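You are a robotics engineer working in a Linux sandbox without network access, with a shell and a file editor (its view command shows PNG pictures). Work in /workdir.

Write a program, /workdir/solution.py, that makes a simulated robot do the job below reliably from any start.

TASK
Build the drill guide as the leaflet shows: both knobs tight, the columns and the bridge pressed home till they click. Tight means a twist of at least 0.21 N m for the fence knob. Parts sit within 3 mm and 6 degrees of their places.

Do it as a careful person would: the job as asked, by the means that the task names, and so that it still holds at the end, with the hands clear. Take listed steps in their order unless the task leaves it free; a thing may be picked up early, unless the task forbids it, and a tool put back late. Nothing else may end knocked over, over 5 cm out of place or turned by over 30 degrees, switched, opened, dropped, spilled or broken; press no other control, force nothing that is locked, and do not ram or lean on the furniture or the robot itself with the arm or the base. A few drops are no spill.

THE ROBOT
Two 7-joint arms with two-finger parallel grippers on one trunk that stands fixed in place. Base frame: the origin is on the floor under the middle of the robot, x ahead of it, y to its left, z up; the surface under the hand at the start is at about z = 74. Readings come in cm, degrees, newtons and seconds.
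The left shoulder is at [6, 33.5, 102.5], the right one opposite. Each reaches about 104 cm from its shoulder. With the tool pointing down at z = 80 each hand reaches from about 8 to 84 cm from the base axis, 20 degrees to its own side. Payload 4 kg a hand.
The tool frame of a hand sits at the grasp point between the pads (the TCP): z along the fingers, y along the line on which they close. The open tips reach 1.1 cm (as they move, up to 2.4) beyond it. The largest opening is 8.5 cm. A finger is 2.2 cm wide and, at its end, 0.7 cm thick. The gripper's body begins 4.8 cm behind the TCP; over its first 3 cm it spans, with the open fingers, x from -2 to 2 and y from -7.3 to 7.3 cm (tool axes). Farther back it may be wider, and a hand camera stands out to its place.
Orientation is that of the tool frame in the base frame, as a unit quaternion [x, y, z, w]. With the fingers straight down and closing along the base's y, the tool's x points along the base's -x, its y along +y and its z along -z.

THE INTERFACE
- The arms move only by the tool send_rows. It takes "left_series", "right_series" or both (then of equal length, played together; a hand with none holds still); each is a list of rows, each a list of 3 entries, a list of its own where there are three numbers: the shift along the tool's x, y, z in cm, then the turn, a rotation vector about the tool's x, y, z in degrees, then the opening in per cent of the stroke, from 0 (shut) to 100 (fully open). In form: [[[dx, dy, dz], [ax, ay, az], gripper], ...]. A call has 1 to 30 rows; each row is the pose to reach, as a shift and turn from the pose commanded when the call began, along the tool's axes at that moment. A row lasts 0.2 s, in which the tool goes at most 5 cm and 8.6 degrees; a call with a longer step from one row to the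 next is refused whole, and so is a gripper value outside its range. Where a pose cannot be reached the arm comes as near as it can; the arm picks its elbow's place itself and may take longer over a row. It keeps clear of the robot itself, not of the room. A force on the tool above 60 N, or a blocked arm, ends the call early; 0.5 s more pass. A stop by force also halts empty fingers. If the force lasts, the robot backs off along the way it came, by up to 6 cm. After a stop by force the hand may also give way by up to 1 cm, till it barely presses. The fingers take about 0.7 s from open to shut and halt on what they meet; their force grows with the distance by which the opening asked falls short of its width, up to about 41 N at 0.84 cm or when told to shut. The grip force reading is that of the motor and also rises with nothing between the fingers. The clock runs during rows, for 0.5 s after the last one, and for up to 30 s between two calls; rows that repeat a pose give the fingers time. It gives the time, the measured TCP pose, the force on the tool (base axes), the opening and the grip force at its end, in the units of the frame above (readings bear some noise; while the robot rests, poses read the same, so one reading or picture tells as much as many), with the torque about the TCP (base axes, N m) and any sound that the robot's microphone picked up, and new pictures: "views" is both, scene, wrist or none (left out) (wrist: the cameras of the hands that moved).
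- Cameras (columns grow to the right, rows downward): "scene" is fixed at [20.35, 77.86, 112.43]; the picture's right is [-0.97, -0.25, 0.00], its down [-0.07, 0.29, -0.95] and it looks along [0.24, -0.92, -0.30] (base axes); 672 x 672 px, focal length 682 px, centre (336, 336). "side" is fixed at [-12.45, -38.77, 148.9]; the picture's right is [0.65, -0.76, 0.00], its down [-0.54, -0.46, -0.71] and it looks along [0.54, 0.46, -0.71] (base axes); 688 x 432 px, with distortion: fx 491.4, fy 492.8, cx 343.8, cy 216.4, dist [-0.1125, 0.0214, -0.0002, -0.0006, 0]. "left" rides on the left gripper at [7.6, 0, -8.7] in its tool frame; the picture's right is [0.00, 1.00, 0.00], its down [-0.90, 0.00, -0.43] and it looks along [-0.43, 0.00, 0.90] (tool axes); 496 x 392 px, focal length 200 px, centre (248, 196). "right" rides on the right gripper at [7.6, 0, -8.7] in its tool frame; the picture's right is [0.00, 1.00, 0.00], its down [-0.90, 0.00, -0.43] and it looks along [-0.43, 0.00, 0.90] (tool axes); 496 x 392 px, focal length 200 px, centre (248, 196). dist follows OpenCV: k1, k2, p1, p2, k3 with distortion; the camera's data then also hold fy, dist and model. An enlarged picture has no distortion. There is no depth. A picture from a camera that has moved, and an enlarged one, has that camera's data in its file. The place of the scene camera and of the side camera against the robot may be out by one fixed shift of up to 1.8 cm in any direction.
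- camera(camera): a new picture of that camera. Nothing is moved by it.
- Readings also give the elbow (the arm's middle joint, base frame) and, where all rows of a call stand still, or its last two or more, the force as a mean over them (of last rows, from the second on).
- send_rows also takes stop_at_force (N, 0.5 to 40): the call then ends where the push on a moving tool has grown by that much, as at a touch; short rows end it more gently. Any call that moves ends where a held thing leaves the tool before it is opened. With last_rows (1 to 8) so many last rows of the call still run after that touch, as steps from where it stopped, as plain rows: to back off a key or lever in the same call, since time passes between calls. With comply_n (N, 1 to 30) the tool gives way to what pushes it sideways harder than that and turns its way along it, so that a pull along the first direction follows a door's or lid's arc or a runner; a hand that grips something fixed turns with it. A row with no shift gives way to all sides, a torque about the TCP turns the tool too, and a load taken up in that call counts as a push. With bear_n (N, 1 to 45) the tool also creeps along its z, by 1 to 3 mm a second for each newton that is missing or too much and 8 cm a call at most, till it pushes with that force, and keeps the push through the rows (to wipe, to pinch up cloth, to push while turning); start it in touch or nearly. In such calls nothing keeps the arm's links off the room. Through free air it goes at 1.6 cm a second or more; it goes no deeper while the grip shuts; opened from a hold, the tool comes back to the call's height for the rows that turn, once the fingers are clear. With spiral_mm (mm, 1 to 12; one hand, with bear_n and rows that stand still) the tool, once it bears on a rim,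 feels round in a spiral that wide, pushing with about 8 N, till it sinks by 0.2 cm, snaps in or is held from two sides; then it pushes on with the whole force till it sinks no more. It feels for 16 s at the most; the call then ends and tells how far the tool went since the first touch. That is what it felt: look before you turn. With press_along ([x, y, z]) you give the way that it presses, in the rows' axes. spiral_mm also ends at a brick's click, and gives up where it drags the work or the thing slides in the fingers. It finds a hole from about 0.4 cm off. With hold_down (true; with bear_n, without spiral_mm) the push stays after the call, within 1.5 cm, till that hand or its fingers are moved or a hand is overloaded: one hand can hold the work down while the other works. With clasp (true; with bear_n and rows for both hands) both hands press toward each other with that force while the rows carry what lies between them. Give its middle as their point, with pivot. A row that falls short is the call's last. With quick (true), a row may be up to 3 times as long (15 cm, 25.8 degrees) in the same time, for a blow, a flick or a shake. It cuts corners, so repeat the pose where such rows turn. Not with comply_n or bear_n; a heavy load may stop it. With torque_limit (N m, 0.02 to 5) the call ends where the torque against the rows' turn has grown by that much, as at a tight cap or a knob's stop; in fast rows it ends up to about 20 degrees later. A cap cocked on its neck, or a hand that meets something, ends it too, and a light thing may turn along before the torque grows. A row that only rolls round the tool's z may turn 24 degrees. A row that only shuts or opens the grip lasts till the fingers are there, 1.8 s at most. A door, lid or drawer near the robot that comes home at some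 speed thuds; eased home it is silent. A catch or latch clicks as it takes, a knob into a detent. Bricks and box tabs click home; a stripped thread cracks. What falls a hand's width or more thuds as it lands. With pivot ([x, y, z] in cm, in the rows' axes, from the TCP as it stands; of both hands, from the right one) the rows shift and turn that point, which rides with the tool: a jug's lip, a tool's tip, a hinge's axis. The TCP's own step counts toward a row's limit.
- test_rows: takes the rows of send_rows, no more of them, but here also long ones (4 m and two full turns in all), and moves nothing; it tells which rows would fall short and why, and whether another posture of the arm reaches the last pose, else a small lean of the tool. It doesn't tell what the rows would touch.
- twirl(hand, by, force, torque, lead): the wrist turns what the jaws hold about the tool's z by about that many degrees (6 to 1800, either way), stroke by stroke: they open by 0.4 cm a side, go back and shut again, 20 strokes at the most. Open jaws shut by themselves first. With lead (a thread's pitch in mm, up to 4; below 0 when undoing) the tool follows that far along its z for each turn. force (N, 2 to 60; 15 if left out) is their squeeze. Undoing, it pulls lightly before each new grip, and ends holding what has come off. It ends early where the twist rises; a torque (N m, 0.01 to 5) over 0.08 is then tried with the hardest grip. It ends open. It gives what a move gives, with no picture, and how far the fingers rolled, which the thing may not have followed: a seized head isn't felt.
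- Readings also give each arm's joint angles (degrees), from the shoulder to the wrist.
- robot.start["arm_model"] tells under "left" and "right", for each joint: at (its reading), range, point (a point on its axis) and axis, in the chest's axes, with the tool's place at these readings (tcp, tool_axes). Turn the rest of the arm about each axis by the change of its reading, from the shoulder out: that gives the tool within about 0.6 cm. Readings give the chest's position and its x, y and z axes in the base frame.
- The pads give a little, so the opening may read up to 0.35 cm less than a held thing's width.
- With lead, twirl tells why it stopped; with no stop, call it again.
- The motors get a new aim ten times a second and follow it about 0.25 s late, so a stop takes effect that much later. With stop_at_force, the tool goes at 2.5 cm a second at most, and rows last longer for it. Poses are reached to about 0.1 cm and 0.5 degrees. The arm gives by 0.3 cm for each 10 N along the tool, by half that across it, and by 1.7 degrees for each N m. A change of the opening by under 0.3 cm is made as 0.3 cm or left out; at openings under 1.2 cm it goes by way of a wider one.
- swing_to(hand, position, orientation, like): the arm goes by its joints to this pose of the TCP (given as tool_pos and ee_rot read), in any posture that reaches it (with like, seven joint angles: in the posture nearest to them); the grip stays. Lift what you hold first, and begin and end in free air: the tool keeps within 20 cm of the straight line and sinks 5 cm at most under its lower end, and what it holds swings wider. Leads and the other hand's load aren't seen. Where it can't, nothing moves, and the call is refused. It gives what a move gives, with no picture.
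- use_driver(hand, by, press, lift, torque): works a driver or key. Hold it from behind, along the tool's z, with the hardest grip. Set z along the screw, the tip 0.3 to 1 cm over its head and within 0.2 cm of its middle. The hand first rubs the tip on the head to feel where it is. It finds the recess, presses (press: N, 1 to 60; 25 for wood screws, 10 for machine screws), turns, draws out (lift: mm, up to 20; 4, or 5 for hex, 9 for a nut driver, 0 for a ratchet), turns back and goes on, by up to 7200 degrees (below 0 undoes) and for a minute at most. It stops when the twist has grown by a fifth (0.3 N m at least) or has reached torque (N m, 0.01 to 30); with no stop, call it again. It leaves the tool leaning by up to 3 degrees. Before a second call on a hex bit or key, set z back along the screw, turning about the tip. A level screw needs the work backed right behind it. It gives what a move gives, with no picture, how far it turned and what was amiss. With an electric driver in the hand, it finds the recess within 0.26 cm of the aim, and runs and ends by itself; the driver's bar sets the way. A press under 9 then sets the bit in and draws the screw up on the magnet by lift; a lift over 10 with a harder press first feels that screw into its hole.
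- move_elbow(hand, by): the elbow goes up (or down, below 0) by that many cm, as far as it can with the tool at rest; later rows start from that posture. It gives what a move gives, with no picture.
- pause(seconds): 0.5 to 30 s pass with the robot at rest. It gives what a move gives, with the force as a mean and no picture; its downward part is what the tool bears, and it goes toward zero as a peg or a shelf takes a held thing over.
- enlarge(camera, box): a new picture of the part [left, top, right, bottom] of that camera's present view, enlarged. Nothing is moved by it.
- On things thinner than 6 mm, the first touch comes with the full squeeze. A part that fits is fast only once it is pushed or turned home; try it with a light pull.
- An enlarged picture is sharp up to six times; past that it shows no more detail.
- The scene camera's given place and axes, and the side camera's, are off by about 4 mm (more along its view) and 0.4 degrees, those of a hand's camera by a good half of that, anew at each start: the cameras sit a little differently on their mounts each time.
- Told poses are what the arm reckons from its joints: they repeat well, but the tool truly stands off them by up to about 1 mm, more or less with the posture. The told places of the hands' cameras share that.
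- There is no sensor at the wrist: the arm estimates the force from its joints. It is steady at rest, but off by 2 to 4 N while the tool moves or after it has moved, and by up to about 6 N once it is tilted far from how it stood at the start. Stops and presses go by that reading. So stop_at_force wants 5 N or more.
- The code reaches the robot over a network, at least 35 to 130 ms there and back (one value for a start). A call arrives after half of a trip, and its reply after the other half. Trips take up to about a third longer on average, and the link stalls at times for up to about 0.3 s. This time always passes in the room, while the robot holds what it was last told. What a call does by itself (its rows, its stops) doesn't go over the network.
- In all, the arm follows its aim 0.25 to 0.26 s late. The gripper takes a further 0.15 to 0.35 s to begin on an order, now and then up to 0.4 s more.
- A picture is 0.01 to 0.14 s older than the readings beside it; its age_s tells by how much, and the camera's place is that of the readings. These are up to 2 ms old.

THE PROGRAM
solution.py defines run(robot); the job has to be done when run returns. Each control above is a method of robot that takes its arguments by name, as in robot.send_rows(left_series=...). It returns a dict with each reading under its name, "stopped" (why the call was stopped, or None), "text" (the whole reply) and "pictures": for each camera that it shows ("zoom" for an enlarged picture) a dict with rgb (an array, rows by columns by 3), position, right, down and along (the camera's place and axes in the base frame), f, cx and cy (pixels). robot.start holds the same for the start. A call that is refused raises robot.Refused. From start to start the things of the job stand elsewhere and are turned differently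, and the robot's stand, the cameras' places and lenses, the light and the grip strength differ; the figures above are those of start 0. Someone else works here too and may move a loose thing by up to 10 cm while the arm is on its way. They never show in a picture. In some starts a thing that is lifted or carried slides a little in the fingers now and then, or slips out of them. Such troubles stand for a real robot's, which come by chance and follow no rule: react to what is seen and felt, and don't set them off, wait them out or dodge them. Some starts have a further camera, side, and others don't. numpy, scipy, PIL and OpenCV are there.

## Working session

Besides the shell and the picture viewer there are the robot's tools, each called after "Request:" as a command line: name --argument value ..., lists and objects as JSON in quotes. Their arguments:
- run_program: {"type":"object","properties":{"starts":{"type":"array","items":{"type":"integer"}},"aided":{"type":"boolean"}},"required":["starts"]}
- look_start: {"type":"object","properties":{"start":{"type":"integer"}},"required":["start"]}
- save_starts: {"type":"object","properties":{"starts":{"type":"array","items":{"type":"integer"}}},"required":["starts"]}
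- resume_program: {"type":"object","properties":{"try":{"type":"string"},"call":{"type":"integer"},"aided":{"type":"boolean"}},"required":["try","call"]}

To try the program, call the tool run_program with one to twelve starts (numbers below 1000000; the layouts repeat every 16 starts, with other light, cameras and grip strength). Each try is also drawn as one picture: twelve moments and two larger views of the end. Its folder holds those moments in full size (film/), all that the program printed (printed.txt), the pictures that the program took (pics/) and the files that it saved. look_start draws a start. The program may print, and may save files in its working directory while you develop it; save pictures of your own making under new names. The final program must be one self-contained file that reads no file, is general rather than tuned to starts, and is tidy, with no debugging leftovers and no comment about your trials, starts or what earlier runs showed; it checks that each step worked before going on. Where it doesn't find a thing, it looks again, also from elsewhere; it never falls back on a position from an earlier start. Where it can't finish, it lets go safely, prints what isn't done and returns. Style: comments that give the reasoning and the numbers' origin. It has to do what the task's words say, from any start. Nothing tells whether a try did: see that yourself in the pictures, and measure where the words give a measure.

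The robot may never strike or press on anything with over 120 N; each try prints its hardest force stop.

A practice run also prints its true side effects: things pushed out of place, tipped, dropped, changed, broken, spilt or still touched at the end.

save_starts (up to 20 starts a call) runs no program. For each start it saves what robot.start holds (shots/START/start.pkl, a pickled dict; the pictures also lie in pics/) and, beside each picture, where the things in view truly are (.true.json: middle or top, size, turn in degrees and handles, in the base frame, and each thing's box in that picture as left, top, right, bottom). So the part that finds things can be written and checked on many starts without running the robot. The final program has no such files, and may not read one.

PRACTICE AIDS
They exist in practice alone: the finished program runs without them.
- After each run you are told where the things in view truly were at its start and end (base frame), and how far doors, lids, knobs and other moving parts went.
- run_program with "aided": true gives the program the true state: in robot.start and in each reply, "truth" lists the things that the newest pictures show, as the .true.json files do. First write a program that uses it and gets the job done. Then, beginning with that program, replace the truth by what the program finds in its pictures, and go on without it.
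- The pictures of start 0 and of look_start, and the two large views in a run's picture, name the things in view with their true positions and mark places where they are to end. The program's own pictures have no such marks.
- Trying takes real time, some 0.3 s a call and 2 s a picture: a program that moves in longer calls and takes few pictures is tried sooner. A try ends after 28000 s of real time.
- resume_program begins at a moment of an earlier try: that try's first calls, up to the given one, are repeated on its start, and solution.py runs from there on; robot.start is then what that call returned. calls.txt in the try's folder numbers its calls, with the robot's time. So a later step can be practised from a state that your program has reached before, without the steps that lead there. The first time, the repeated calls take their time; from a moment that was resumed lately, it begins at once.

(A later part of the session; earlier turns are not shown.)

```bash
cd /workdir/dev; cat f_plan.py; cat b_parts.py
```

```text
# ---------------------------------------------------------------------------
# Planning: how to take a part, where to look from, which way to go
# ---------------------------------------------------------------------------

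class Space:
    """The bench as height maps, widened sideways by several margins."""

    def __init__(self, bench, without=()):
        self.grid, self.bench, self.heights = bench.grid, bench, bench.heights(without)
        self.maps = {}

    def lift(self, tools, points, margin):
        """How far each tool pose must rise for the points that ride on it to clear the bench."""
        if margin not in self.maps:
            self.maps[margin] = cv2.dilate(self.heights, disc_kernel(margin / self.grid.step)).ravel()
        lifts = [np.zeros(0)]
        for first in range(0, len(tools), 500):
            at = apply(tools[first:first + 500], points)
            lifts.append((self.maps[margin][self.grid.cells(at)] - at[..., 2]).max(-1))
        return np.concatenate(lifts)

    def shortfall(self, tools, width, gap, care=1.0):
        """How far each pose lies too low for the gripper. The pictures place things to about 1 mm."""
        return np.maximum(self.lift(tools, finger_points(width, gap), 0.15 * care) + 0.12 * care,
                          self.lift(tools, BODY_POINTS, 0.6 * care) + 0.5 * care)

    def crowding(self, tools, width, gap):
        """A cost for poses that clear their neighbours only narrowly."""
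        return (0.6 * (self.lift(tools, finger_points(width, gap), 0.6) > -0.1)
                + 0.6 * (self.lift(tools, BODY_POINTS, 2.0) > -1))

    def headroom(self, tools, hand):
        """The rise after which a hand and its load may travel: low, since a load may slip, but well clear."""
        points = np.vstack([finger_points(0.0, STROKE / 2), BODY_POINTS])
        if hand.held:
            points = np.vstack([points, apply(hand.held.T, lattice(hand.held.kind.shape.solids, 1.0))])
        lowest = apply(tools, points)[..., 2].min(-1)
        # The springs, 6 tall, are the tallest of the small things that might stand where they weren't seen.
        return np.maximum(self.lift(tools, points, 2.0) + 1.5, self.bench.floor.max() + 7.0 - lowest)


def route(space, hand, goal):
    """Poses to the goal: up as far as needed, across, and down. Also gives the number of those that rise."""
    level = np.array([hand.aim] + hand.turning_leg(hand.aim, goal))
    z = level[:, 2, 3] + np.maximum(space.headroom(level, hand), 0)
    z = ndimage.maximum_filter1d(z, 3)
    level[:, 2, 3] = np.minimum(np.maximum.accumulate(z), np.maximum.accumulate(z[::-1])[::-1])
    poses = leg(hand.aim, level[0]) if level[0, 2, 3] > hand.aim[2, 3] + 0.05 else []
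    rising = len(poses)
    for a, b in zip(level, list(level[1:]) + [goal]):
        poses += leg(a, b, step=4.5, turn=8.3) if not near(a, b, 0.01, 0.1) else []
    return poses or [goal], rising


def lookouts(space, hand, target, radius, count, others):
    """Poses from which the hand's camera sees a place from different sides, in a handy order."""
    nearest = max(17.0, 2.2 * radius)
    # The fingers hide what lies more than 33 degrees inward from the tool's axis.
    inward = max(33 - np.degrees(np.arcsin(radius / nearest)), 8)
    tools, ways = [], []
    for azimuth, lean in itertools.product(range(0, 360, 20), (4, 18)):
        way = rot_z(azimuth) @ rot([0, inward + lean, 0]) @ UP
        R = rot_z(azimuth) @ rot([0, lean, 0]) @ rot_z(180) @ DOWN
        farther = pose(target + np.outer(nearest + np.arange(0, 18, 2), way) - R @ CAMERA[:3, 3], R)
        tools += list(farther[space.headroom(farther, hand) <= 0][:1])
        ways += [way] * (len(tools) - len(ways))
    tools, ways = np.reshape(tools, (-1, 4, 4)), np.array(ways)
    eyes, chosen = (tools @ CAMERA)[:, :3, 3], []
    marks = around(target + 0.3 * UP, 0.3 * radius)[[0, 1, 2, 3, 4]]
    hidden = [np.any([shape.hides(apply(inv(T), marks), apply(inv(T), eye), 0.2, 0.5) for shape, T in others], 0).mean()
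              if others else 0 for eye in eyes]
    cost = np.where(hand.leeway(tools) > 3, 0.04 * norm(eyes - target) + 3 * np.array(hidden) + ways[:, 2], np.inf)
    roll, now = hand.joints(tools, 15)[3], hand.read("joint angles")[6]
    for _ in range(count if np.isfinite(cost).any() else 0):
        best = (cost + abs(roll - now) / 250).argmin()
        chosen.append(tools[best])
        cost, now = cost + 3 * ramp(norm(ways - ways[best]), 1.0, 0.2), roll[best]
    return chosen


class Grasps:
    """All the ways to hold a kind of part: the tool's pose in the part's frame, the width, and a cost."""

    def __init__(self, kind, shift):
        """shift: the share of a step by which the table's angles are moved, to make further tables."""
        self.kind, rows = kind, []
        depths, sides = (0.05, 0.22, 0.38, 0.6, 0.9, 1.4, 2.0), (0, -0.45, 0.45, -0.8, 0.8, -1.1, 1.1)
        ways = itertools.product(enumerate(kind.grips), np.arange(-172.5, 181, 7.5) + 7.5 * shift[0], depths, sides)
        for style, ((rank, (centre, width, band, azimuths)), slant, depth, side) in enumerate(ways):
            # The line along which a pad meets the part, and the length of it that lies well on the pad.
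            R, tip = rot([0, slant, 0]) @ DOWN, tip_of(width)
            held = np.array([side, 0, tip - depth])
            x, _, z = (held + np.outer(np.linspace(-0.5, 0.5, 21) * band, R[2])).T
            contact = band * np.mean((abs(x) < 1.05) & (z < tip - 0.1) & (z > tip - 3.6))
            if contact > 0.44:
                cost = 1.5 * (1 - min(contact, 2.5) / min(band, 2.5)) + 0.8 * abs(side) + 0.5 * rank
                turns = rot_z(np.array(azimuths) - 90.0 + 15 * shift[1] * (azimuths is ANY_WAY)) @ R
                rows += [(tool, width, cost, style) for tool in pose(centre - turns @ held, turns)]
        self.tools, self.widths, self.costs, self.styles = (np.array(column) for column in zip(*rows))
        self.checked = {}

    def fits(self, index):
        """Whether the gripper clears the part itself, also as it comes and goes."""
        if index not in self.checked:
            points = np.vstack([finger_points(self.widths[index] + 0.3, 0.75), BODY_POINTS])
            points = apply(self.tools[index], np.vstack([points - back * UP for back in (0, 1, 2.5)]))
            points = points[norm(points - self.kind.shape.centre) < self.kind.shape.reach + 0.2]
            self.checked[index] = not len(points) or self.kind.shape.distance(points, False).min() > 0.08
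        return self.checked[index]


grasps_of = functools.lru_cache(None)(Grasps)

# A hand takes a part by a grasp, its pads opened `gap` on each side, and lets it go `drop` above a goal.
Plan = collections.namedtuple("Plan", "cost hand grasp width gap goal drop", defaults=(None, 0.0))
NO_WAY = Plan(np.inf, None, None, 0, 0)
RELEASE_GAP = 0.4
SQUEEZES = (0.8, 1.0, 0.0), (0.35, 1.0, 0.7), (0.3, 0.5, 2.0), (0.25, 0.0, 3.5)  # gap, share of the margins, cost


def awkwardness(hand, tools):
    """A cost for leaning and for joints near their ends, at a pose and above it; endless out of reach."""
    lean = 180 - tilt_of(tools)
    spare = np.minimum(hand.leeway(tools), hand.leeway(shifted(tools, 12 * UP)))
    across = ramp(-hand.side * tools[..., 1, 3], 10, 30)
    return np.where((spare > 0) & (lean < 63), lean / 60 + (lean / 45) ** 2 + ramp(spare, 10, 0) + 2 * across, np.inf)


def ways_to_take(space, kind, T, hands, shift=(0, 0)):
    """Yields the grasps by which a hand can take the part where it lies, roughly best first.

    hands: (hand, extra cost). Clearance is slow to check, so it is checked in batches as they are wanted.
    """
    grasps = grasps_of(kind, shift)
    tools = T @ grasps.tools
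    index = np.flatnonzero((tilt_of(tools) > 117) & (abs(tools[:, 2, 1]) < 0.45))  # downward, the pads near level
    costs = np.array([grasps.costs[index] + awkwardness(hand, tools[index]) + extra for hand, extra in hands])
    order = np.argsort(costs, axis=None)[:np.isfinite(costs).sum()]
    given = set()
    for first in range(0, len(order), 240):
        which, place = np.unravel_index(order[first:first + 240], costs.shape)
        left, plans = np.ones(len(place), bool), []
        for (gap, care, extra), width in itertools.product(SQUEEZES, np.unique(grasps.widths)):
            fit = np.flatnonzero(left & (grasps.widths[index[place]] == width))
            for back in (0, 3):
                fit = fit[space.shortfall(tools[index[place[fit]]] @ pose(-back * UP), width, gap, care) <= 0]
            left[fit] = False
            total = costs[which[fit], place[fit]] + extra + space.crowding(tools[index[place[fit]]], width, gap)
            plans += [(cost, h, i, gap) for cost, h, i in zip(total, which[fit], index[place[fit]])]
        for cost, h, i, gap in sorted(plans):
            # Round a round part, grasps that differ only in their way to close serve a goal alike.
            key = h, grasps.styles[i] if kind.round else i
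            if key not in given and grasps.fits(i):
                given.add(key)
                yield Plan(cost, hands[h][0], grasps.tools[i], grasps.widths[i], gap)


def way_to_bring(space, takes, goals, may_drop):
    """The best of the takes together with the best of the goals that its grasp allows, or None."""
    best = None
    for plan in takes:
        bound = np.inf if best is None else best.cost
        if plan.cost > bound + 0.5:
            break
        tools = goals @ plan.grasp
        costs = plan.cost + awkwardness(plan.hand, tools)
        index = np.argsort(costs)[:min(48, (costs < bound).sum())]
        drop = np.zeros(len(index))
        for back in (0, 3):
            drop = np.maximum(drop, space.shortfall(tools[index] @ pose(-back * UP), plan.width, RELEASE_GAP))
            index, drop = index[drop <= may_drop], drop[drop <= may_drop]
        crowding = space.crowding(shifted(tools[index], np.outer(drop, UP)), plan.width, RELEASE_GAP)
        costs = costs[index] + crowding + 0.15 * np.sqrt(drop)
        if len(index) and costs.min() < bound:
            best = plan._replace(cost=costs.min(), goal=goals[index[costs.argmin()]], drop=drop[costs.argmin()])
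    return best


def variants(kind, T):
    """The poses that are as good as T: a round part may be spun, a reversible one turned over."""
    poses = T @ pose(R=rot_z(np.arange(0, 360, 15.0))) if kind.round else T[None]
    return np.vstack([poses, poses @ pose(kind.height * UP, rot([180, 0, 0]))]) if kind.reversible else poses


def free_spots(space, radius, count):
    """The most open places on the board."""
    board = space.bench.floor.max()
    free = (abs(space.heights - board) < 0.05).astype(np.uint8)
    room, points, spots = cv2.distanceTransform(free, cv2.DIST_L2, 5) * space.grid.step, space.grid.points(), []
    while len(spots) < count and room.max() > radius:
        spots.append(points.reshape(-1, 3)[room.argmax()])
        room[norm(points - spots[-1]) < 5] = 0
    return np.reshape(spots, (-1, 3)) + board * UP


def plan_for(bench, part, goal, may_drop, hands):
    """The best plan to bring a part to its goal, and whether it gets there.

    One grasp can turn a part by some 100 degrees at the most, and a cramped place may allow only a poor
    one. Then the plan is to lay it down in the open, in the way that makes the next grasp easy.
    """
    kind, space = part.kind, Space(bench, [part])
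    goals, skin = variants(kind, goal), kind.shape.skin()[0]
    takes = ways_to_take(space, kind, part.T, hands)
    if next(ways_to_take(space, kind, part.T, hands), NO_WAY).cost > 4:  # cramped: every degree counts
        finer = itertools.product((0, 1 / 3, 2 / 3), (0, 0.25, 0.5, 0.75))
        takes = iter(sorted((plan for shift in finer for plan in ways_to_take(space, kind, part.T, hands, shift)),
                            key=lambda plan: plan.cost))

    def again():
        nonlocal takes
        takes, copy = itertools.tee(takes)
        return copy

    direct = way_to_bring(space, again(), goals, may_drop)
    if direct and direct.cost < 6.5:
        return direct, True
    choices = [(direct.cost + 2, direct, True)] if direct else []
    for rest in kind.rests[:1 if kind is CARRIAGE else None]:
        if tilt_of(rest) > tilt_of(part.T) + 25 or 0 < tilt_of(rest) < 70:
            continue
        lying = pose(-rest @ kind.middle * [1, 1, 0] - (skin @ rest[2]).min() * UP, rest)
        for spot in free_spots(space, 2.5, 3):
            poses = pose(spot, rot_z(np.arange(0, 360, 15.0))) @ lying
            poses = poses[space.lift(poses, skin[::4], 0.6) < 0.05]
            if kind.round and abs(rest[2, 2]) < 0.5:
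                poses = np.reshape([variants(kind, T) for T in poses], (-1, 4, 4))
            plan = way_to_bring(space, again(), poses, 0.15)
            if plan:
                then = way_to_bring(space, ways_to_take(space, kind, plan.goal, hands), goals, may_drop)
                choices.append((plan.cost + (then.cost if then else 20 + tilt_of(rest) / 10), plan, False))
    if not choices:
        raise Trouble(f"the {kind.name} lies where the fingers can't get at it")
    return min(choices, key=lambda c: c[0])[1:]


# ---------------------------------------------------------------------------
# The kit. Sizes were measured in enlarged pictures of the parts. Each part's
# origin is under its axis, and its frame is turned as it sits in the guide:
# x from the fence toward the lettering, y along the line of the columns.
# ---------------------------------------------------------------------------

class Kind:
    """A kind of part.

    grips: (centre, width, height of the band that the pads can bear on, ways to close).
    rests: turns about x and y in which it can lie. Round parts are also sought leaning.
    twins: (turn, rise) after which it has nearly the same outline.
    """

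    def __init__(self, name, colour, shape, grips=(), rests=((0, 0),), reversible=False, count=1, twins=()):
        self.name, self.colour, self.shape, self.grips, self.count = name, colour, shape, grips, count
        self.rests = [rot([a, b, 0]) for a, b in rests]
        self.round, self.reversible = shape.round, reversible
        self.least_upward = 0.5 if colour == "white" else -0.3  # bare metal mirrors the board in its sides
        self.twins = [np.eye(4)] + [pose([0, 0, rise], rot(turn)) for turn, rise in twins]
        points, _, painted = shape.skin()
        self.middle = points[painted].mean(0) * ([0, 0, 1] if self.round else 1)
        self.height = max(s.z1 for s in shape.solids)
        self.radius = norm(points - self.middle).max()


ANY_WAY, ACROSS, HALF_TURN = range(0, 360, 15), (0, 180), ((0, 0, 180), 0)
BOTH_ENDS, ONE_END = ((0, 0), (0, 90), (0, 180)), ((0, 0), (0, 90))
COLUMN_AT = [np.array([1.5, y, 0.0]) for y in (-5.5, 5.5)]  # in the base's frame, as are the next two
STUD_AT = [np.array([-4.3, y, 0.0]) for y in (-3.5, 3.5)]
BUSH_AT = np.array([1.5, 0.0, 0.0])
PLATE, BOSS, STUD = 1.2, 3.8, 3.75  # heights of the base's plate, bosses and studs
LUG_AT = np.array([-2.8, 2.5, 0.0])  # in the carriage's frame

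BASE = Kind("base", "teal", Shape(
    [box(-6, 6, -8.5, 8.5, 0, PLATE, 1.4)] + [disc(3.2, PLATE, BOSS, *at[:2]) for at in COLUMN_AT]
    + [disc(0.6, PLATE, STUD, *at[:2], paint=False) for at in STUD_AT],
    [disc(2.1, 0, PLATE, *BUSH_AT[:2])] + [disc(1.45, PLATE, BOSS, *at[:2], chamfer=0.12) for at in COLUMN_AT],
    step=0.35), twins=[HALF_TURN])
FENCE = Kind("fence", "white", Shape(
    [box(-1.8, 1.8, -6.5, 6.5, 1.0, 2.2), box(-1.8, -1.35, -6.5, 6.5, 0, 1.0, paint=False)],
    [disc(0.77, 1.0, 2.2, 0.5, y) for y in (-3.5, 3.5)], step=0.3),
    [((0, y, 1.6), 3.6, 1.2, ACROSS) for y in (0, -1.5, 1.5)],
    ((0, 0), (0, 18), (0, 180), (0, -90), (0, 74)), twins=[HALF_TURN])
BUSH = Kind("bush", "brass", Shape(
    [disc(2.65, 1.1, 2.2), disc(2.0, 0, 1.1)], [disc(0.8, 0, 2.2, chamfer=0.08)]),
    [((0, 0, 1.65), 2.6, 1.1, ANY_WAY)], BOTH_ENDS + ((0, 73.5),))
KNOB = Kind("knob", "black", Shape(
    [disc(2.8, 0.9, 2.1), disc(1.4, 0, 0.9)], [disc(0.66, 0, 2.1)]),
    [((0, 0, 1.5), 2.8, 1.2, ANY_WAY)], BOTH_ENDS, count=2)
COLUMN = Kind("column", "steel", Shape([disc(1.4, 0, 16.6, chamfer=0.18)], step=0.2),
              [((0, 0, z), 1.4, 4.0, ANY_WAY) for z in (14.4, 11.5, 8.3)], ONE_END, reversible=True, count=2)
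SEAT = Kind("spring seat", "black", Shape([disc(2.75, 0, 1.0)], [disc(1.5, 0, 1.0, chamfer=0.08)]),
            [((0, 0, 0.5), 2.75, 1.0, ANY_WAY)], ONE_END, reversible=True, count=2)
SPRING = Kind("spring", "coil", Shape([disc(2.05, 0, 6.0)], [disc(1.65, 0, 6.0)]),
              [((0, 0, z), 2.05, 3.0, ANY_WAY) for z in (4.5, 3.0)], ONE_END, reversible=True, count=2)
CARRIAGE = Kind("carriage", "teal", Shape(
    [disc(2.4, 0, 1.1, paint=False), disc(3.6, 1.1, 5.2, paint=False), disc(4.2, 5.2, 8.2),
     box(-0.9, 0.9, -5.5, 5.5, 5.2, 8.2), disc(3.0, 5.2, 8.2, 0, -5.5), disc(3.0, 5.2, 8.2, 0, 5.5),
     bar((0, 0), LUG_AT[:2], 2.0, 7.0, 8.2), disc(2.05, 8.2, 8.47, paint=False), disc(1.05, 8.47, 10.8, paint=False)],
    [disc(1.5, 5.2, 8.2, 0, y) for y in (-5.5, 5.5)] + [disc(0.88, 7.0, 8.2, *LUG_AT[:2])], step=0.3),
    [((0, 0, 6.9), 4.2, 2.6, (20, 28, 200, 208)), ((0, 0, 3.4), 3.6, 3.0, ANY_WAY)],
    ((0, 0), (0, 80), (0, -75), (0, -100), (0, 150), (0, -150)), twins=[HALF_TURN])
RING = Kind("stop ring", "red", Shape([disc(2.55, 0, 1.2)], [disc(1.5, 0, 1.2, chamfer=0.06)]),
            [((0, 0, 0.6), 2.55, 1.2, ANY_WAY)], ONE_END, reversible=True)
STOP = Kind("depth stop", "brass", Shape([disc(1.8, 4.5, 6.0), disc(0.8, 0, 4.5, paint=False)], step=0.2),
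            [((0, 0, 5.25), 1.8, 1.5, ANY_WAY)], ((0, 0), (0, 84), (0, 180)))
BRIDGE = Kind("bridge", "black", Shape(
    [disc(2.7, 0, 1.6, 0, y) for y in (-5.5, 5.5)] + [bar((0, s * 5.5), (3.4, s * 3.4), 1.8, 0, 1.6) for s in (-1, 1)]
    + [bar((3.4, -3.4), (3.4, 3.4), 1.8, 0, 1.6)], [disc(1.45, 0, 1.0, 0, y) for y in (-5.5, 5.5)], step=0.3),
    [((3.4, 0, 0.8), 1.8, 1.6, ACROSS)], ((0, 0), (0, 180)), twins=[((180, 0, 0), 1.6)])
# Large parts are sought first, so that they can't be taken for small ones; look-alikes go together.
FAMILIES = [COLUMN], [CARRIAGE], [BRIDGE], [FENCE], [SPRING], [RING], [STOP, BUSH], [KNOB, SEAT]

# The parts board: origin on its top, under the place that it leaves for the base.
BOARD_THICK = 1.2
BOARD = Shape([box(-20, 13, -29, 29, -BOARD_THICK, 0)], step=0.6)
COLUMN_RACK = [np.array([9.0, y, 0.0]) for y in (18.5, 25.0)]
FIXTURES = Shape(
    [box(-17.2, -13.6, 10.7, 14.3, 0, 1.5, 0.3), box(-15.8, -12.2, -27.3, -23.7, 0, 4.5, 0.3),
     box(-15.5, -13.3, -5, 5, 0, 1.2)]
    + [box(x - 1.6, x + 1.6, y - 1.6, y + 1.6, 0, 3.0, 0.3) for x, y, _ in COLUMN_RACK]
    + [disc(1.3, 0, 2.0, 1, y) for y in (18.5, 25.0)]
    + [disc(d, 0, top, 7.4, y) for y in (-25.5, -14.5) for d, top in ((2.2, 5.6), (1.2, 6.8))], step=0.3)

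# What else stands on the bench, with heights from the table's top.
TUB = Shape([box(-15, 15, -11.5, 11.5, 0, 8.5, 2.0)], [box(-14.75, 14.75, -11.25, 11.25, 0.3, 8.5, 1.75)], step=0.6)
TUB_WITH_LIP = Shape(TUB.solids + [box(-15.45, 15.45, -11.95, 11.95, 8.2, 8.5, 2.45)], TUB.bores, step=0.6)
TUB_HEAP = Shape([box(-12, 12, -7, 7, 0, 11, 3.0), box(-11, 11, -5, 5, 0, 14.5, 3.0)])
PILE_STEPS = ((0.5, 4.2), (3.0, 7.5))  # (inset, height): the folded shirts, and what lies on them
LEAFLET_HEIGHT, LEAFLET_SLOPE = 26.0, 1.2
```

```bash
cd /workdir/dev; cat d_find.py; cat z_dev.py
```

```text
# ---------------------------------------------------------------------------
# Maps of the bench, and finding things on it
# ---------------------------------------------------------------------------

class Grid:
    """Square cells over a piece of the bench; maps on it are indexed [y, x]."""

    def __init__(self, low, high, step):
        self.low, self.step = np.array(low[:2], float), step
        self.size = tuple(int(n) + 1 for n in (np.array(high[:2]) - self.low) / step)

    def points(self):
        x, y = np.meshgrid(*(self.low[k] + self.step * np.arange(self.size[k]) for k in (0, 1)))
        return np.stack([x, y, 0 * x], -1)

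    def cells(self, points):
        """Indices into a flattened map."""
        x, y = (np.clip((points[..., k] - self.low[k]) / self.step + 0.5, 0, self.size[k] - 1).astype(np.int32)
                for k in (0, 1))
        return y * self.size[0] + x

    def heights(self, bodies, floor):
        """The floor raised to the top of the bodies; each prism counts as flat-topped and solid below."""
        out = np.broadcast_to(floor, self.size[::-1]).astype(np.float32)
        for shape, T in bodies:
            for corners in shape.corners():
                points = apply(T, corners)
                outline = cv2.convexHull(np.rint(16 * (points[:, :2] - self.low) / self.step).astype(np.int32))
                mask = cv2.fillConvexPoly(np.zeros(out.shape, np.uint8), outline, 1, shift=4) > 0
                out[mask] = np.maximum(out[mask], points[:, 2].max())
        return out


def disc_kernel(radius):
    return cv2.getStructuringElement(cv2.MORPH_ELLIPSE, (2 * int(round(radius)) + 1,) * 2)


def ramp(value, zero, one):
    return np.clip((value - zero) / (one - zero), 0, 1)


def colour_map(view, colour):
    key = colour, tuple(view.lens.gains)
    if key not in view.colours:
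        view.colours[key] = classify(view, colour).astype(np.float32)
    return view.colours[key]


def classify(view, colour):
    """How much each pixel looks like a colour, 0 to 1.

    The bounds lie between what the parts read and what their backgrounds (board, grey table, wood) read.
    """
    light, red, blue = view.hues()
    if colour == "bright":
        return ramp(light, -0.5, 1.0)
    if colour == "ridge":  # a line lighter than both its sides
        return ramp(light - cv2.morphologyEx(light, cv2.MORPH_OPEN, disc_kernel(view.f / 40)), 0.05, 0.3)
    if colour == "teal":
        return ramp(red, -0.24, -0.36) * ramp(blue, 0.43, 0.33)
    if colour == "blue":
        return ramp(blue, 0.33, 0.43)
    if colour == "red":
        return ramp(red + 0.6 * np.minimum(blue, 0), 0.17, 0.35)
    if colour == "brass":
        return ramp(-blue - 1.2 * np.maximum(red, 0), 0.15, 0.45)
    if colour == "board":
        return ramp(np.hypot(red, blue), 0.17, 0.1) * ramp(abs(light + 0.2), 0.8, 0.5)
    # Grey lies at red -0.135, blue 0.2.
    grey = ramp(0.2 * blue - 0.135 * red, 0.015, 0.04) * ramp(red, -0.36, -0.26) * ramp(blue, 0.46, 0.36)
    if colour == "black":  # the camera's lamp turns black tops grey
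        return np.maximum(ramp(light, -0.8, -1.2), grey * ramp(light, 0.28, 0.0))
    if colour == "white":
        return grey * ramp(light, 0.1, 0.45)
    rough = cv2.GaussianBlur(abs(light - cv2.GaussianBlur(light, (0, 0), 2)), (0, 0), 3)
    if colour == "coil":
        return cv2.GaussianBlur(grey, (0, 0), 2) * ramp(rough, 0.03, 0.1)
    return ramp(rough, 0.005, 0.04)  # steel mirrors its surroundings and shows only as streaks


def overlay(views, colour, grid, levels, known=()):
    """How much the views agree that each cell on each level has the colour. Known bodies are left out."""
    total = np.zeros((len(levels),) + grid.size[::-1] + (2,), np.float32)
    cells = (grid.points()[..., :2] - grid.low) / grid.step
    for view in views:
        free = np.float32(1) - cv2.dilate(view.covered(view.screens + list(known)), disc_kernel(2))
        blur = 0.3 * grid.step * view.f / max(view.eye[2] - levels[0], 5)
        layers = cv2.GaussianBlur(np.dstack([colour_map(view, colour) * free, free]), (0, 0), max(blur, 0.5))
        K = np.array([[view.f, 0, view.middle[0]], [0, view.f, view.middle[1]], [0, 0, 1]]) @ inv(view.frame)[:3]
        for i, z in enumerate(levels):
            H = K @ [[grid.step, 0, grid.low[0]], [0, grid.step, grid.low[1]], [0, 0, z], [0, 0, 1]]
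            ahead = cells @ H[2, :2] + H[2, 2] > 1
            seen = cv2.warpPerspective(layers, H, grid.size, flags=cv2.INTER_LINEAR | cv2.WARP_INVERSE_MAP)
            total[i] += seen * ahead[..., None]
    return total[..., 0] / (total[..., 1] + 0.2)


def patches(mask, grid, least):
    """The points (x, y) of each connected patch of a map that covers `least` square cm, largest first."""
    labels, _ = ndimage.label(mask)
    sizes = np.bincount(labels[mask], minlength=1) * grid.step ** 2
    return [grid.points()[labels == k][:, :2].astype(np.float32) for k in np.argsort(-sizes) if sizes[k] > least]


def rectangle(points, z):
    """The pose and half sizes of the least rectangle round points, turned by under 45 degrees."""
    centre, size, turn = cv2.minAreaRect(points)
    quarters = round(turn / 90)
    return pose([*centre, z], rot_z(turn - 90 * quarters)), np.roll(size, quarters) / 2


def best_match(image, grid, points, signs, spots, yaws):
    """The level pose, of those at the spots, in which the points cover most of a map; and how much."""
    merits = np.array([image.ravel()[grid.cells(spots[:, None] + points @ rot_z(yaw).T)] @ signs for yaw in yaws])
    turn, spot = np.unravel_index(merits.argmax(), merits.shape)
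    return pose(spots[spot], rot_z(yaws[turn])), merits.max() / len(points)


def attitudes(kind):
    """The turns in which a part may lie, so close together that its ends are at most 0.5 cm from one of them."""
    step = min(30.0, np.degrees(1.0 / kind.radius))
    rests = list(kind.rests)
    if kind.round and kind.radius < 2.5:  # short round parts also lean on the board's edge
        rests += [rot([0, tilt, 0]) for tilt in ((40, 65) if kind.reversible else (35, 65, 115, 145))]
    turns = []
    for R in rests:
        span = 360 * (np.hypot(R[0, 2], R[1, 2]) if kind.round else 1)
        turns += [rot_z(yaw) @ R for yaw in np.linspace(0, 360, int(span / step) + 1, endpoint=False)]
    return turns


def spread(points, count):
    return points[np.random.default_rng(0).permutation(len(points))[:count]]


def likeness(kind, T, views, others):
    """How well the part's colour fills its outline and ends there, 0 to 1."""
    points, normals, painted = kind.shape.skin()
    painted = painted & (normals @ T[2, :3] > kind.least_upward)
    points, normals = apply(T, points[painted]), normals[painted] @ T[:3, :3].T
    fill, spill = [], [0.0]
    for view in views:
        facing = spread(points[(unit(view.eye - points) * normals).sum(1) > 0.3], 80)
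        facing = facing[view.shows(facing, others)]
        if len(facing) > 5:
            colour, outline = colour_map(view, kind.colour), view.covered([(kind.shape, T)])
            apart = cv2.distanceTransform(1 - outline, cv2.DIST_L2, 3) / view.scale(facing[0])
            beside = (apart > 0.15) & (apart < 0.6) & (view.covered(view.in_front(points, others)) == 0)
            fill += list(sample(colour, view.project(facing)[None])[0])
            spill += list(spread(colour[beside], len(facing)))
    return np.mean(fill) * (1 - np.mean(spill)) ** 2 if fill else 0.0


def refit(kind, T, views, others, shift=0.5, rise=0.3, turn=14.0):
    """Fits a part from a guess, and scores it from 0 to 1 by both edges and colour."""
    turn = min(turn, np.degrees(1.2 * shift / kind.radius))
    slack = (shift, shift, rise, turn, turn, turn)
    T, _ = settle(kind.shape, T, views, slack, others)
    return scored(kind, T, views, others, slack)


def scored(kind, T, views, others, slack):
    T, borne = fit_pose(kind.shape, T, views, slack, others)
    return Part(kind, T, borne * np.sqrt(likeness(kind, T, views, others) if kind is not COLUMN else 0.6))


class Part:
    def __init__(self, kind, T, score=1.0):
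        self.kind, self.T, self.score = kind, T, score

    @property
    def body(self):
        return self.kind.shape, self.T

    @property
    def middle(self):
        return apply(self.T, self.kind.middle)

    def overlaps(self, other):
        mine = spread(apply(self.T, self.kind.shape.skin()[0]), 200)
        return (other.kind.shape.distance(apply(inv(other.T), mine), False) < 0.05).mean() > 0.15


class Bench:
    """Where everything is: the base with what is built on it, the loose parts, and what stands round them."""

    def __init__(self, table):
        self.grid = Grid((12, -70), (95, 70), 0.15)
        self.table = table
        self.floor = np.full(self.grid.size[::-1], table + BOARD_THICK, np.float32)  # table and board
        self.clutter = np.zeros_like(self.floor)  # heights of the things that are no part of the job
        self.base = self.board = None
        self.fixed, self.loose = [], []
        self.built = []  # (kind, pose in the base's frame)

    def bodies(self, without=()):
        guide = [] if self.base is None else [(BASE, np.eye(4))] + self.built
        return (self.fixed + [(kind.shape, self.base @ seat) for kind, seat in guide]
                + [part.body for part in self.loose if part not in without])

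    def heights(self, without=()):
        return self.grid.heights(self.bodies(without), np.maximum(self.floor, self.clutter))

    def guesses(self, kind, views, grid, others):
        """Poses in which the part, lying on the bench, would fill a patch of its colour. Best first."""
        floor, rise = self.floor.min(), 0.6
        levels = floor + rise * np.arange(int((kind.height + 5) / rise))
        alike = [k.shape for k in [BASE] + sum(FAMILIES, []) if k.colour == kind.colour]
        volume = overlay(views, kind.colour, grid, levels, [body for body in others if body[0] in alike])

        def coloured(points):
            level = np.clip((points[..., 2] - floor) / rise + 0.5, 0, len(volume) - 1).astype(np.int32)
            return volume.ravel()[level * volume[0].size + grid.cells(points)].mean(-1)

        skin, normals, painted = kind.shape.skin()
        hint = cv2.dilate(volume.max(0), disc_kernel(min(kind.radius / 2, 2) / grid.step))
        every = 1 if kind.radius < 3 else 2
        spots = grid.points()[::every, ::every][hint[::every, ::every] > 0.4]
        tall = self.grid.heights([body for body in others if body[0] is TUB], self.clutter)
        spots = spots[tall.ravel()[self.grid.cells(spots)] < floor + 3]
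        if not len(spots):
            return []
        grounds, turns = (self.floor, self.grid.heights(others, self.floor)), np.array(attitudes(kind))
        merits, heights = np.zeros((2, len(turns), 2, len(spots)), np.float32)
        for R, merit, height in zip(turns, merits, heights):
            points, facing = (skin - kind.middle) @ R.T, normals @ R[2]
            inner = spread(points[painted & (facing > kind.least_upward)], 24)
            under = spread(points[facing < -0.3], 30)
            # Just outside the outline the colour should be gone; this tells a part from a wide patch.
            outer = points + 0.8 * unit((normals @ R.T) * [1, 1, 0])
            clear = kind.shape.distance(outer @ R + kind.middle, False) > 0.6
            outer = spread(outer[painted & (abs(facing) < 0.8) & clear], 24)
            # It lies on the bare floor (or in its holder), or else on top of something low.
            cells = self.grid.cells(spots[:, None] + under)
            height[:] = [(ground.ravel()[cells] - under[:, 2]).max(1) for ground in grounds]
            height[:] = np.maximum(height, floor - points[:, 2].min())
            for k, used in enumerate([slice(None), abs(height[1] - height[0] - 1.4) < 1.1]):
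                at = (spots + np.outer(height[k], UP))[used, None]
                merit[k, used] = coloured(at + inner) - coloured(at + outer) - 0.1 * k
        # At each of the best places: for every way of lying the best turn, and the best that faces the other way.
        poses, best = [], merits.max((0, 1))
        tilts, heading = np.round(tilt_of(turns) / 5), turns[:, :2, 2 if kind.round else 0]
        for _ in range(1 + 3 * kind.count):
            if best.max() < max(0.1, 0.35 * merits.max()):
                break
            here = np.flatnonzero(norm(spots - spots[best.argmax()]) < 1 + 0.6 * min(kind.radius, 2.5))
            place, least = merits[..., here], 0.5 * best.max()
            for tilt in np.unique(tilts):
                left = tilts == tilt
                while left.any() and place[left].max() > least:
                    turn, k, spot = np.unravel_index((place * left[:, None, None]).argmax(), place.shape)
                    at = spots[here[spot]] + heights[turn, k, here[spot]] * UP
                    poses.append(pose(at - turns[turn] @ kind.middle, turns[turn]))
                    left &= heading @ heading[turn] < -0.01
            best[norm(spots - spots[best.argmax()]) < min(kind.radius, 2.5) + 0.6] = 0
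        return poses

    def search(self, kind, views, grid, without=(), more=()):
        """The places on the grid where the views might show such a part, best first."""
        others = self.bodies(without)
        starts = list(more) + (self.guesses(kind, views, grid, others) if kind is not COLUMN or not more else [])
        places = []
        for part in sorted((refit(kind, T, views, others) for T in starts), key=lambda p: -p.score):
            if not any(part.overlaps(other) for other in places):
                places.append(part)
        places[:1 + kind.count] = [self.polished(part, views, others) for part in places[:1 + kind.count]]
        return sorted(places, key=lambda p: -p.score)

    def polished(self, part, views, others):
        """The best of a fit, the same laid flat on the floor, and their twins that have nearly the same outline."""
        kind, best = part.kind, part
        for twin in kind.twins:
            tries = [refit(kind, part.T @ twin, views, others, 0.25, 0.25, 8.0)]
            tries.append(scored(kind, part.T @ twin, views, others, (0.2, 0.2, 0.2, 3, 3, 3)))
            T = part.T @ twin
            if min(tilt_of(T), 180 - tilt_of(T)) < 30:
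                T = nudged(T, np.append([0, 0, 0], rotvec(rot_between(T[:3, 2], np.sign(T[2, 2]) * UP))), part.middle)
                points = apply(T, kind.shape.skin()[0])
                gap = (points[:, 2] - self.floor.ravel()[self.grid.cells(points)]).min()
                tries.append(scored(kind, shifted(T, -gap * UP), views, others, (0.3, 0.3, 0.05, 0.5, 0.5, 3)))
                tries[-1].score *= 1.15  # most things lie flat
            best = max([best] + tries, key=lambda p: p.score)
        return best

    def find_base(self, views):
        """Seeks the base all over the bench. Tells how well the best place fits."""
        before, self.base = self.base, None
        found = self.search(BASE, views, Grid((25, -35), (75, 35), 0.3))
        if not found:
            self.base = before
            return 0.0
        self.base = pose(np.append(found[0].T[:2, 3], self.floor.max()), rot_z(yaw_of(found[0].T)))
        return found[0].score

    def find_board(self, views):
        grid = Grid(self.base[:2, 3] - [35, 45], self.base[:2, 3] + [35, 45], 0.3)
        brown = (overlay(views, "board", grid, [self.base[2, 3]])[0] > 0.45).astype(np.uint8)
        brown = cv2.morphologyEx(brown, cv2.MORPH_OPEN, disc_kernel(4))  # drops the table's wooden edge
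        for points in patches(brown > 0, grid, 700)[:1]:
            T = rectangle(points, self.base[2, 3])[0] @ pose([-BOARD.solids[0].centre[0], 0, 0])
            slack = (1.5, 1.5, 0.01, 0.01, 0.01, 2.0)
            whole = Shape(BOARD.solids + FIXTURES.solids, step=0.4)
            self.board, borne = fit_pose(whole, settle(whole, T, views, slack)[0], views, slack)
            self.table = self.board[2, 3] - BOARD_THICK
            self.floor = self.grid.heights([(BOARD, self.board)], self.table)
            self.fixed = [(FIXTURES, self.board)]
            return borne
        return 0.0

    def find_clutter(self, views):
        """The leaflet behind the board, and the laundry and its tub at the sides."""
        grid = Grid(self.board[:2, 3] - [25, 62], self.board[:2, 3] + [50, 62], 0.25)
        # The leaflet's foot is a straight step from grey to white on the table; from there it leans back.
        strip = np.array([(x, y, 0) for x in (-2, -1, -0.3, 0.5, 1.2, 2) for y in range(-15, 16)])
        spots = apply(self.board, [(x, 0, 0) for x in np.arange(16.5, 40, 0.25)])
        foot, _ = best_match(overlay(views, "bright", grid, [self.table])[0], grid, strip, np.sign(strip[:, 0]),
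                                spots, np.arange(-20, 21, 1.0))
        behind = apply(inv(foot), self.grid.points())[..., 0]
        self.clutter = np.where(behind > 0, self.table + np.minimum(LEAFLET_SLOPE * behind + 0.3, LEAFLET_HEIGHT), 0)
        # Shirts lie piled with things on top, or heaped in a tub whose rim is a sharp outline at its height.
        rims = overlay(views, "ridge", grid, [self.table + TUB.solids[0].z1])[0]
        wall, outward = TUB.solids[0].outline(1.0)
        rim, signs = np.vstack([wall + k * outward for k in (0.1, 1.15, -0.95)]), np.repeat([2, -1, -1], len(wall))
        heaps = []
        for points in patches(overlay(views, "blue", grid, [self.table + 3.5])[0] > 0.6, grid, 60):
            T, half = rectangle(points, self.table)
            spots = Grid(T[:2, 3] - 6, T[:2, 3] + 6, 0.3).points().reshape(-1, 3) + self.table * UP
            tub, _ = best_match(rims, grid, rim, signs, spots, np.arange(-9, 10, 1.5))
            slack = (0.6, 0.6, 0.01, 0.01, 0.01, 1.5)
            tub, borne = fit_pose(TUB_WITH_LIP, settle(TUB_WITH_LIP, tub, views, slack)[0], views, slack)
            if borne > 0.3:
                self.fixed.append((TUB, tub))
                heaps.append((TUB_HEAP, tub))
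            else:
                heaps.append((Shape([Prism(0, 0, *(half - inset), 0, top) for inset, top in PILE_STEPS]), T))
        self.clutter = self.grid.heights(heaps, self.clutter)

    def find_parts(self, kinds, views, rejected=()):
        """Adds the parts of these kinds that are missing from the list; look-alikes are sought together."""
        grid = Grid(self.board[:2, 3] - [24, 38], self.board[:2, 3] + [33, 42], 0.3)
        found = []
        for kind in kinds:
            racked = [self.board @ pose(at) for at in COLUMN_RACK if kind is COLUMN]
            found += self.search(kind, views, grid, more=racked) if self.missing(kind) else []
        for part in sorted(found, key=lambda p: -p.score):
            taken = self.loose + [p for p in rejected if p.kind is part.kind]
            if self.missing(part.kind) and part.score > 0.12 and not any(part.overlaps(p) for p in taken):
                self.loose.append(part)

    def missing(self, kind):
        return kind.count - sum(p.kind is kind for p in self.loose) - sum(k is kind for k, _ in self.built)


# ===== development wrapper (not part of the final program) =====
import pickle, time, traceback, os
np.set_printoptions(precision=2, suppress=True, linewidth=200)
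_L = open('dev.txt', 'w') if __name__ != 'offline' else None
_S = dict(job=None, n=0, truth={}, log=[], t0=time.time())
def _say(*a):
    j = _S['job']; line = '%4d %6.1f ' % (_S['n'], j.rig.reading['clock'] if j else 0) + ' '.join(str(x) for x in a)
    if _L: _L.write(line + '\n'); _L.flush()
    else: print(line)
def _rel(p):
    b = _S['job'].bench.base
    return np.asarray(p) - (_S.setdefault('B', b[:3, 3].copy()) if b is not None else 0)
_TN = {'bush':'drill bush','fence':'edge fence','spring':'return spring','carriage':'guide carriage','knob':'fence knob','column':'guide column','bridge':'top bridge'}
def _true(kind, T):
    pts = kind.shape.skin()[0]; c = apply(T, (pts.min(0) + pts.max(0)) / 2)
    L = [t for t in _S['truth'].get(_TN.get(kind.name, kind.name), [])]
    if not L: return ''
    t = min(L, key=lambda t: norm(np.array(t['centre']) - c))
    return 'ERR %s tilt %.0f/%s' % (c - t['centre'], tilt_of(T), t.get('tilt'))
class _Rec:
    def __init__(s, robot): s.r, s.start, s.Refused = robot, robot.start, robot.Refused
    def __getattr__(s, name):
        def f(**k):
            _S['n'] += 1
            try: r = getattr(s.r, name)(**k)
            except s.r.Refused as e:
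                _S['log'].append((name, k, str(e))); _say('REFUSED', name, e); raise
            _S['log'].append((name, k, r))
            if r.get('pictures') and r.get('truth') is not None:
                _S['truth'] = {}
                for t in r['truth']:
                    if 'centre' in t: _S['truth'].setdefault(t['name'], []).append(t)
            if name not in ('enlarge', 'camera'):
                h = k.get('hand') or ('left' if 'left_series' in k else 'right')
                extra = [l for l in r['text'].split('\n') if not l.startswith(('left_', 'right_', 'clock', 'chest')) and l.strip()]
                opt = {a: b for a, b in k.items() if 'series' not in a}
                _say('      .', h[0], len(k.get(h + '_series', [])), opt or '', _rel(r[h + '_tool_pos']) if 'B' in _S else r[h + '_tool_pos'], 'F', r[h + '_force'], 'Mz', r[h + '_moment'][2], 'w', r[h + '_gripper_width'], r[h + '_grip_force'],
                     [int(a) for a in r[h + '_joint angles']], ('!! ' + ' | '.join(extra)[:260]) if extra else '')
            return r
        return f
def _wrap(owner, name, show):
    f = getattr(owner, name) if not isinstance(owner, dict) else owner[name]
    def g(*a, **k):
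        t = time.process_time()
        if owner is Job and name in ('do', 'tighten', 'press_home', 'lay_down', 'recover', 'find_guide', 'overview', 'seek_base'):
            _say('>>', name, *[x.kind.name for x in a[1:2] if hasattr(x, 'kind')])
        try: r = f(*a, **k)
        except Trouble as e:
            if not hasattr(e, 'said'): e.said = 1; _say('TROUBLE', name, e)
            raise
        if show: _say(name, *show(r, *a, **k), '(%.0fs)' % (time.process_time() - t) if time.process_time() - t > 3 else '')
        return r
    owner.__setitem__(name, g) if isinstance(owner, dict) else setattr(owner, name, g)
def _part(p): return p.kind.name, _rel(p.middle), 'tilt %.0f yaw %.0f' % (tilt_of(p.T), yaw_of(p.T)), 'score %.2f' % p.score, _true(p.kind, p.T)
for _n in ('do', 'tighten', 'press_home', 'lay_down', 'recover', 'find_guide', 'overview', 'seek_base', 'insert', 'locate', 'look_at', 'travel', 'take'): _wrap(Job, _n, None)
_wrap(Job, 'survey', lambda r, j: [j.bench.base[:3, 3], 'yaw %.2f' % yaw_of(j.bench.base), 'board', j.bench.board[:3, 3], *[('\n        mount', h.lens.mount[:3, 3], rotvec(h.lens.mount[:3, :3]), h.lens.gains) and '\n        mount %s %s %s' % (h.lens.mount[:3, 3], rotvec(h.lens.mount[:3, :3]), h.lens.gains) for h in j.hands], *['\n        ' + ' '.join(map(str, _part(p)[:4])) for p in j.bench.loose]])
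_wrap(Job, 'touch_base', lambda r, j, h: ['%.3f' % r, 'was %.3f' % j.bench.base[2, 3]])
_wrap(Bench, 'find_base', lambda r, b, v: ['%.2f' % r, b.base[:3, 3] if b.base is not None else None, b.base is not None and '%.1f' % yaw_of(b.base)])
_wrap(Job, 'inspect', lambda r, j, s, seat: [*_part(r), 'from', _rel(s.middle), '%.2f' % s.score])
_wrap(Job, 'sits', lambda r, j, k, s: [k.kind.name, bool(r)])
_wrap(globals(), 'calibrate', lambda r, *a: [r[0][:3, 3], '%.2f' % yaw_of(r[0]), '%.2f' % r[1]])
_wrap(globals(), 'plan_for', lambda r, b, p, *a: [r[0].hand.name, r[1], 'cost %.1f gap %.2f drop %.1f lean %.0f %.0f' % (r[0].cost, r[0].gap, r[0].drop, 180 - tilt_of(p.T @ r[0].grasp), 180 - tilt_of(r[0].goal @ r[0].grasp)), 'held', apply(inv(r[0].grasp), p.kind.middle), 'goal', _rel(r[0].goal[:3, 3]), '%.0f' % tilt_of(r[0].goal)])
_wrap(Job, 'play_of', lambda r, *a: [r])
_wrap(globals(), 'steadying_pose', lambda r, *a: [_rel(r[:3, 3]), lean_and_spin(r[:3, :3])])
def _knob(r, sp, angles):
    T = _S['log'][-1][2].get('truth') or []; p = sp.hand.pose()[:3, 3]
    k = [t for t in T if t['name'] == 'fence knob']; b = [t for t in T if t['name'] == 'guide base']
    k = min(k, key=lambda t: norm(t['centre'] - p)) if k else None
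    return ['TW %.2f' % np.mean(r), np.array(r), 'rel', k and b and wrap(k['yaw'] - b[0]['yaw']), b and b[0]['centre'][:2], b and b[0]['yaw']]
_wrap(Spinner, 'twists', _knob)
_fit = fit_pose
def fit_pose(shape, T, views, slack, others=(), axes=np.eye(3), reaches=(0.25, 0.15, 0.1, 0.07), prior=None):
    import sys
    r = _fit(shape, T, views, slack, others, axes, reaches, prior)
    f = sys._getframe(1); who = f.f_code.co_name
    if who == 'scored': f = f.f_back; who = f.f_code.co_name
    if who in ('take', 'measure_hold', 'measure_guide', 'sits'):
        P = T if prior is None else prior; c = shape.skin()[0].mean(0)
        if who == 'sits': P = f.f_locals['part'].T
        kind = next((k for k in sum(FAMILIES, []) if k.shape is shape), None)
        _say('   fit', who, len(views), 'shift', (apply(r[0], c) - apply(P, c)) @ axes, 'turn', rotvec(r[0][:3, :3] @ P[:3, :3].T) @ axes, 'support %.2f' % r[1],
             _true(kind, r[0]) if kind else 'base %s %.1f' % (_rel(r[0][:3, 3]), yaw_of(r[0])))
    return r
_scored = scored
def scored(kind, T, views, others, slack):
    import sys
    p = _scored(kind, T, views, others, slack); f = sys._getframe(1); who = f.f_code.co_name
    if who in ('take', 'sits'):
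        P = f.f_locals['part'].T
        _say('   scored', who, len(views), '%.2f' % p.score, 'shift', p.middle - apply(P, kind.middle), 'turn %.1f' % off_seat(kind, p.T, P)[1], _true(kind, p.T))
    return p
_init = Job.__init__
def _new(self, robot): _init(self, robot); _S['job'] = self
Job.__init__ = _new
_run = run
def run(robot):
    try: _run(_Rec(robot))
    except Exception: _say(traceback.format_exc()); print(traceback.format_exc()[-900:])
    finally:
        _say('END real %.0f cpu %.0f' % (time.time() - _S['t0'], time.process_time()))
        if _L: pickle.dump((dict(robot.start), _S['log']), open('log.pkl', 'wb'))
```

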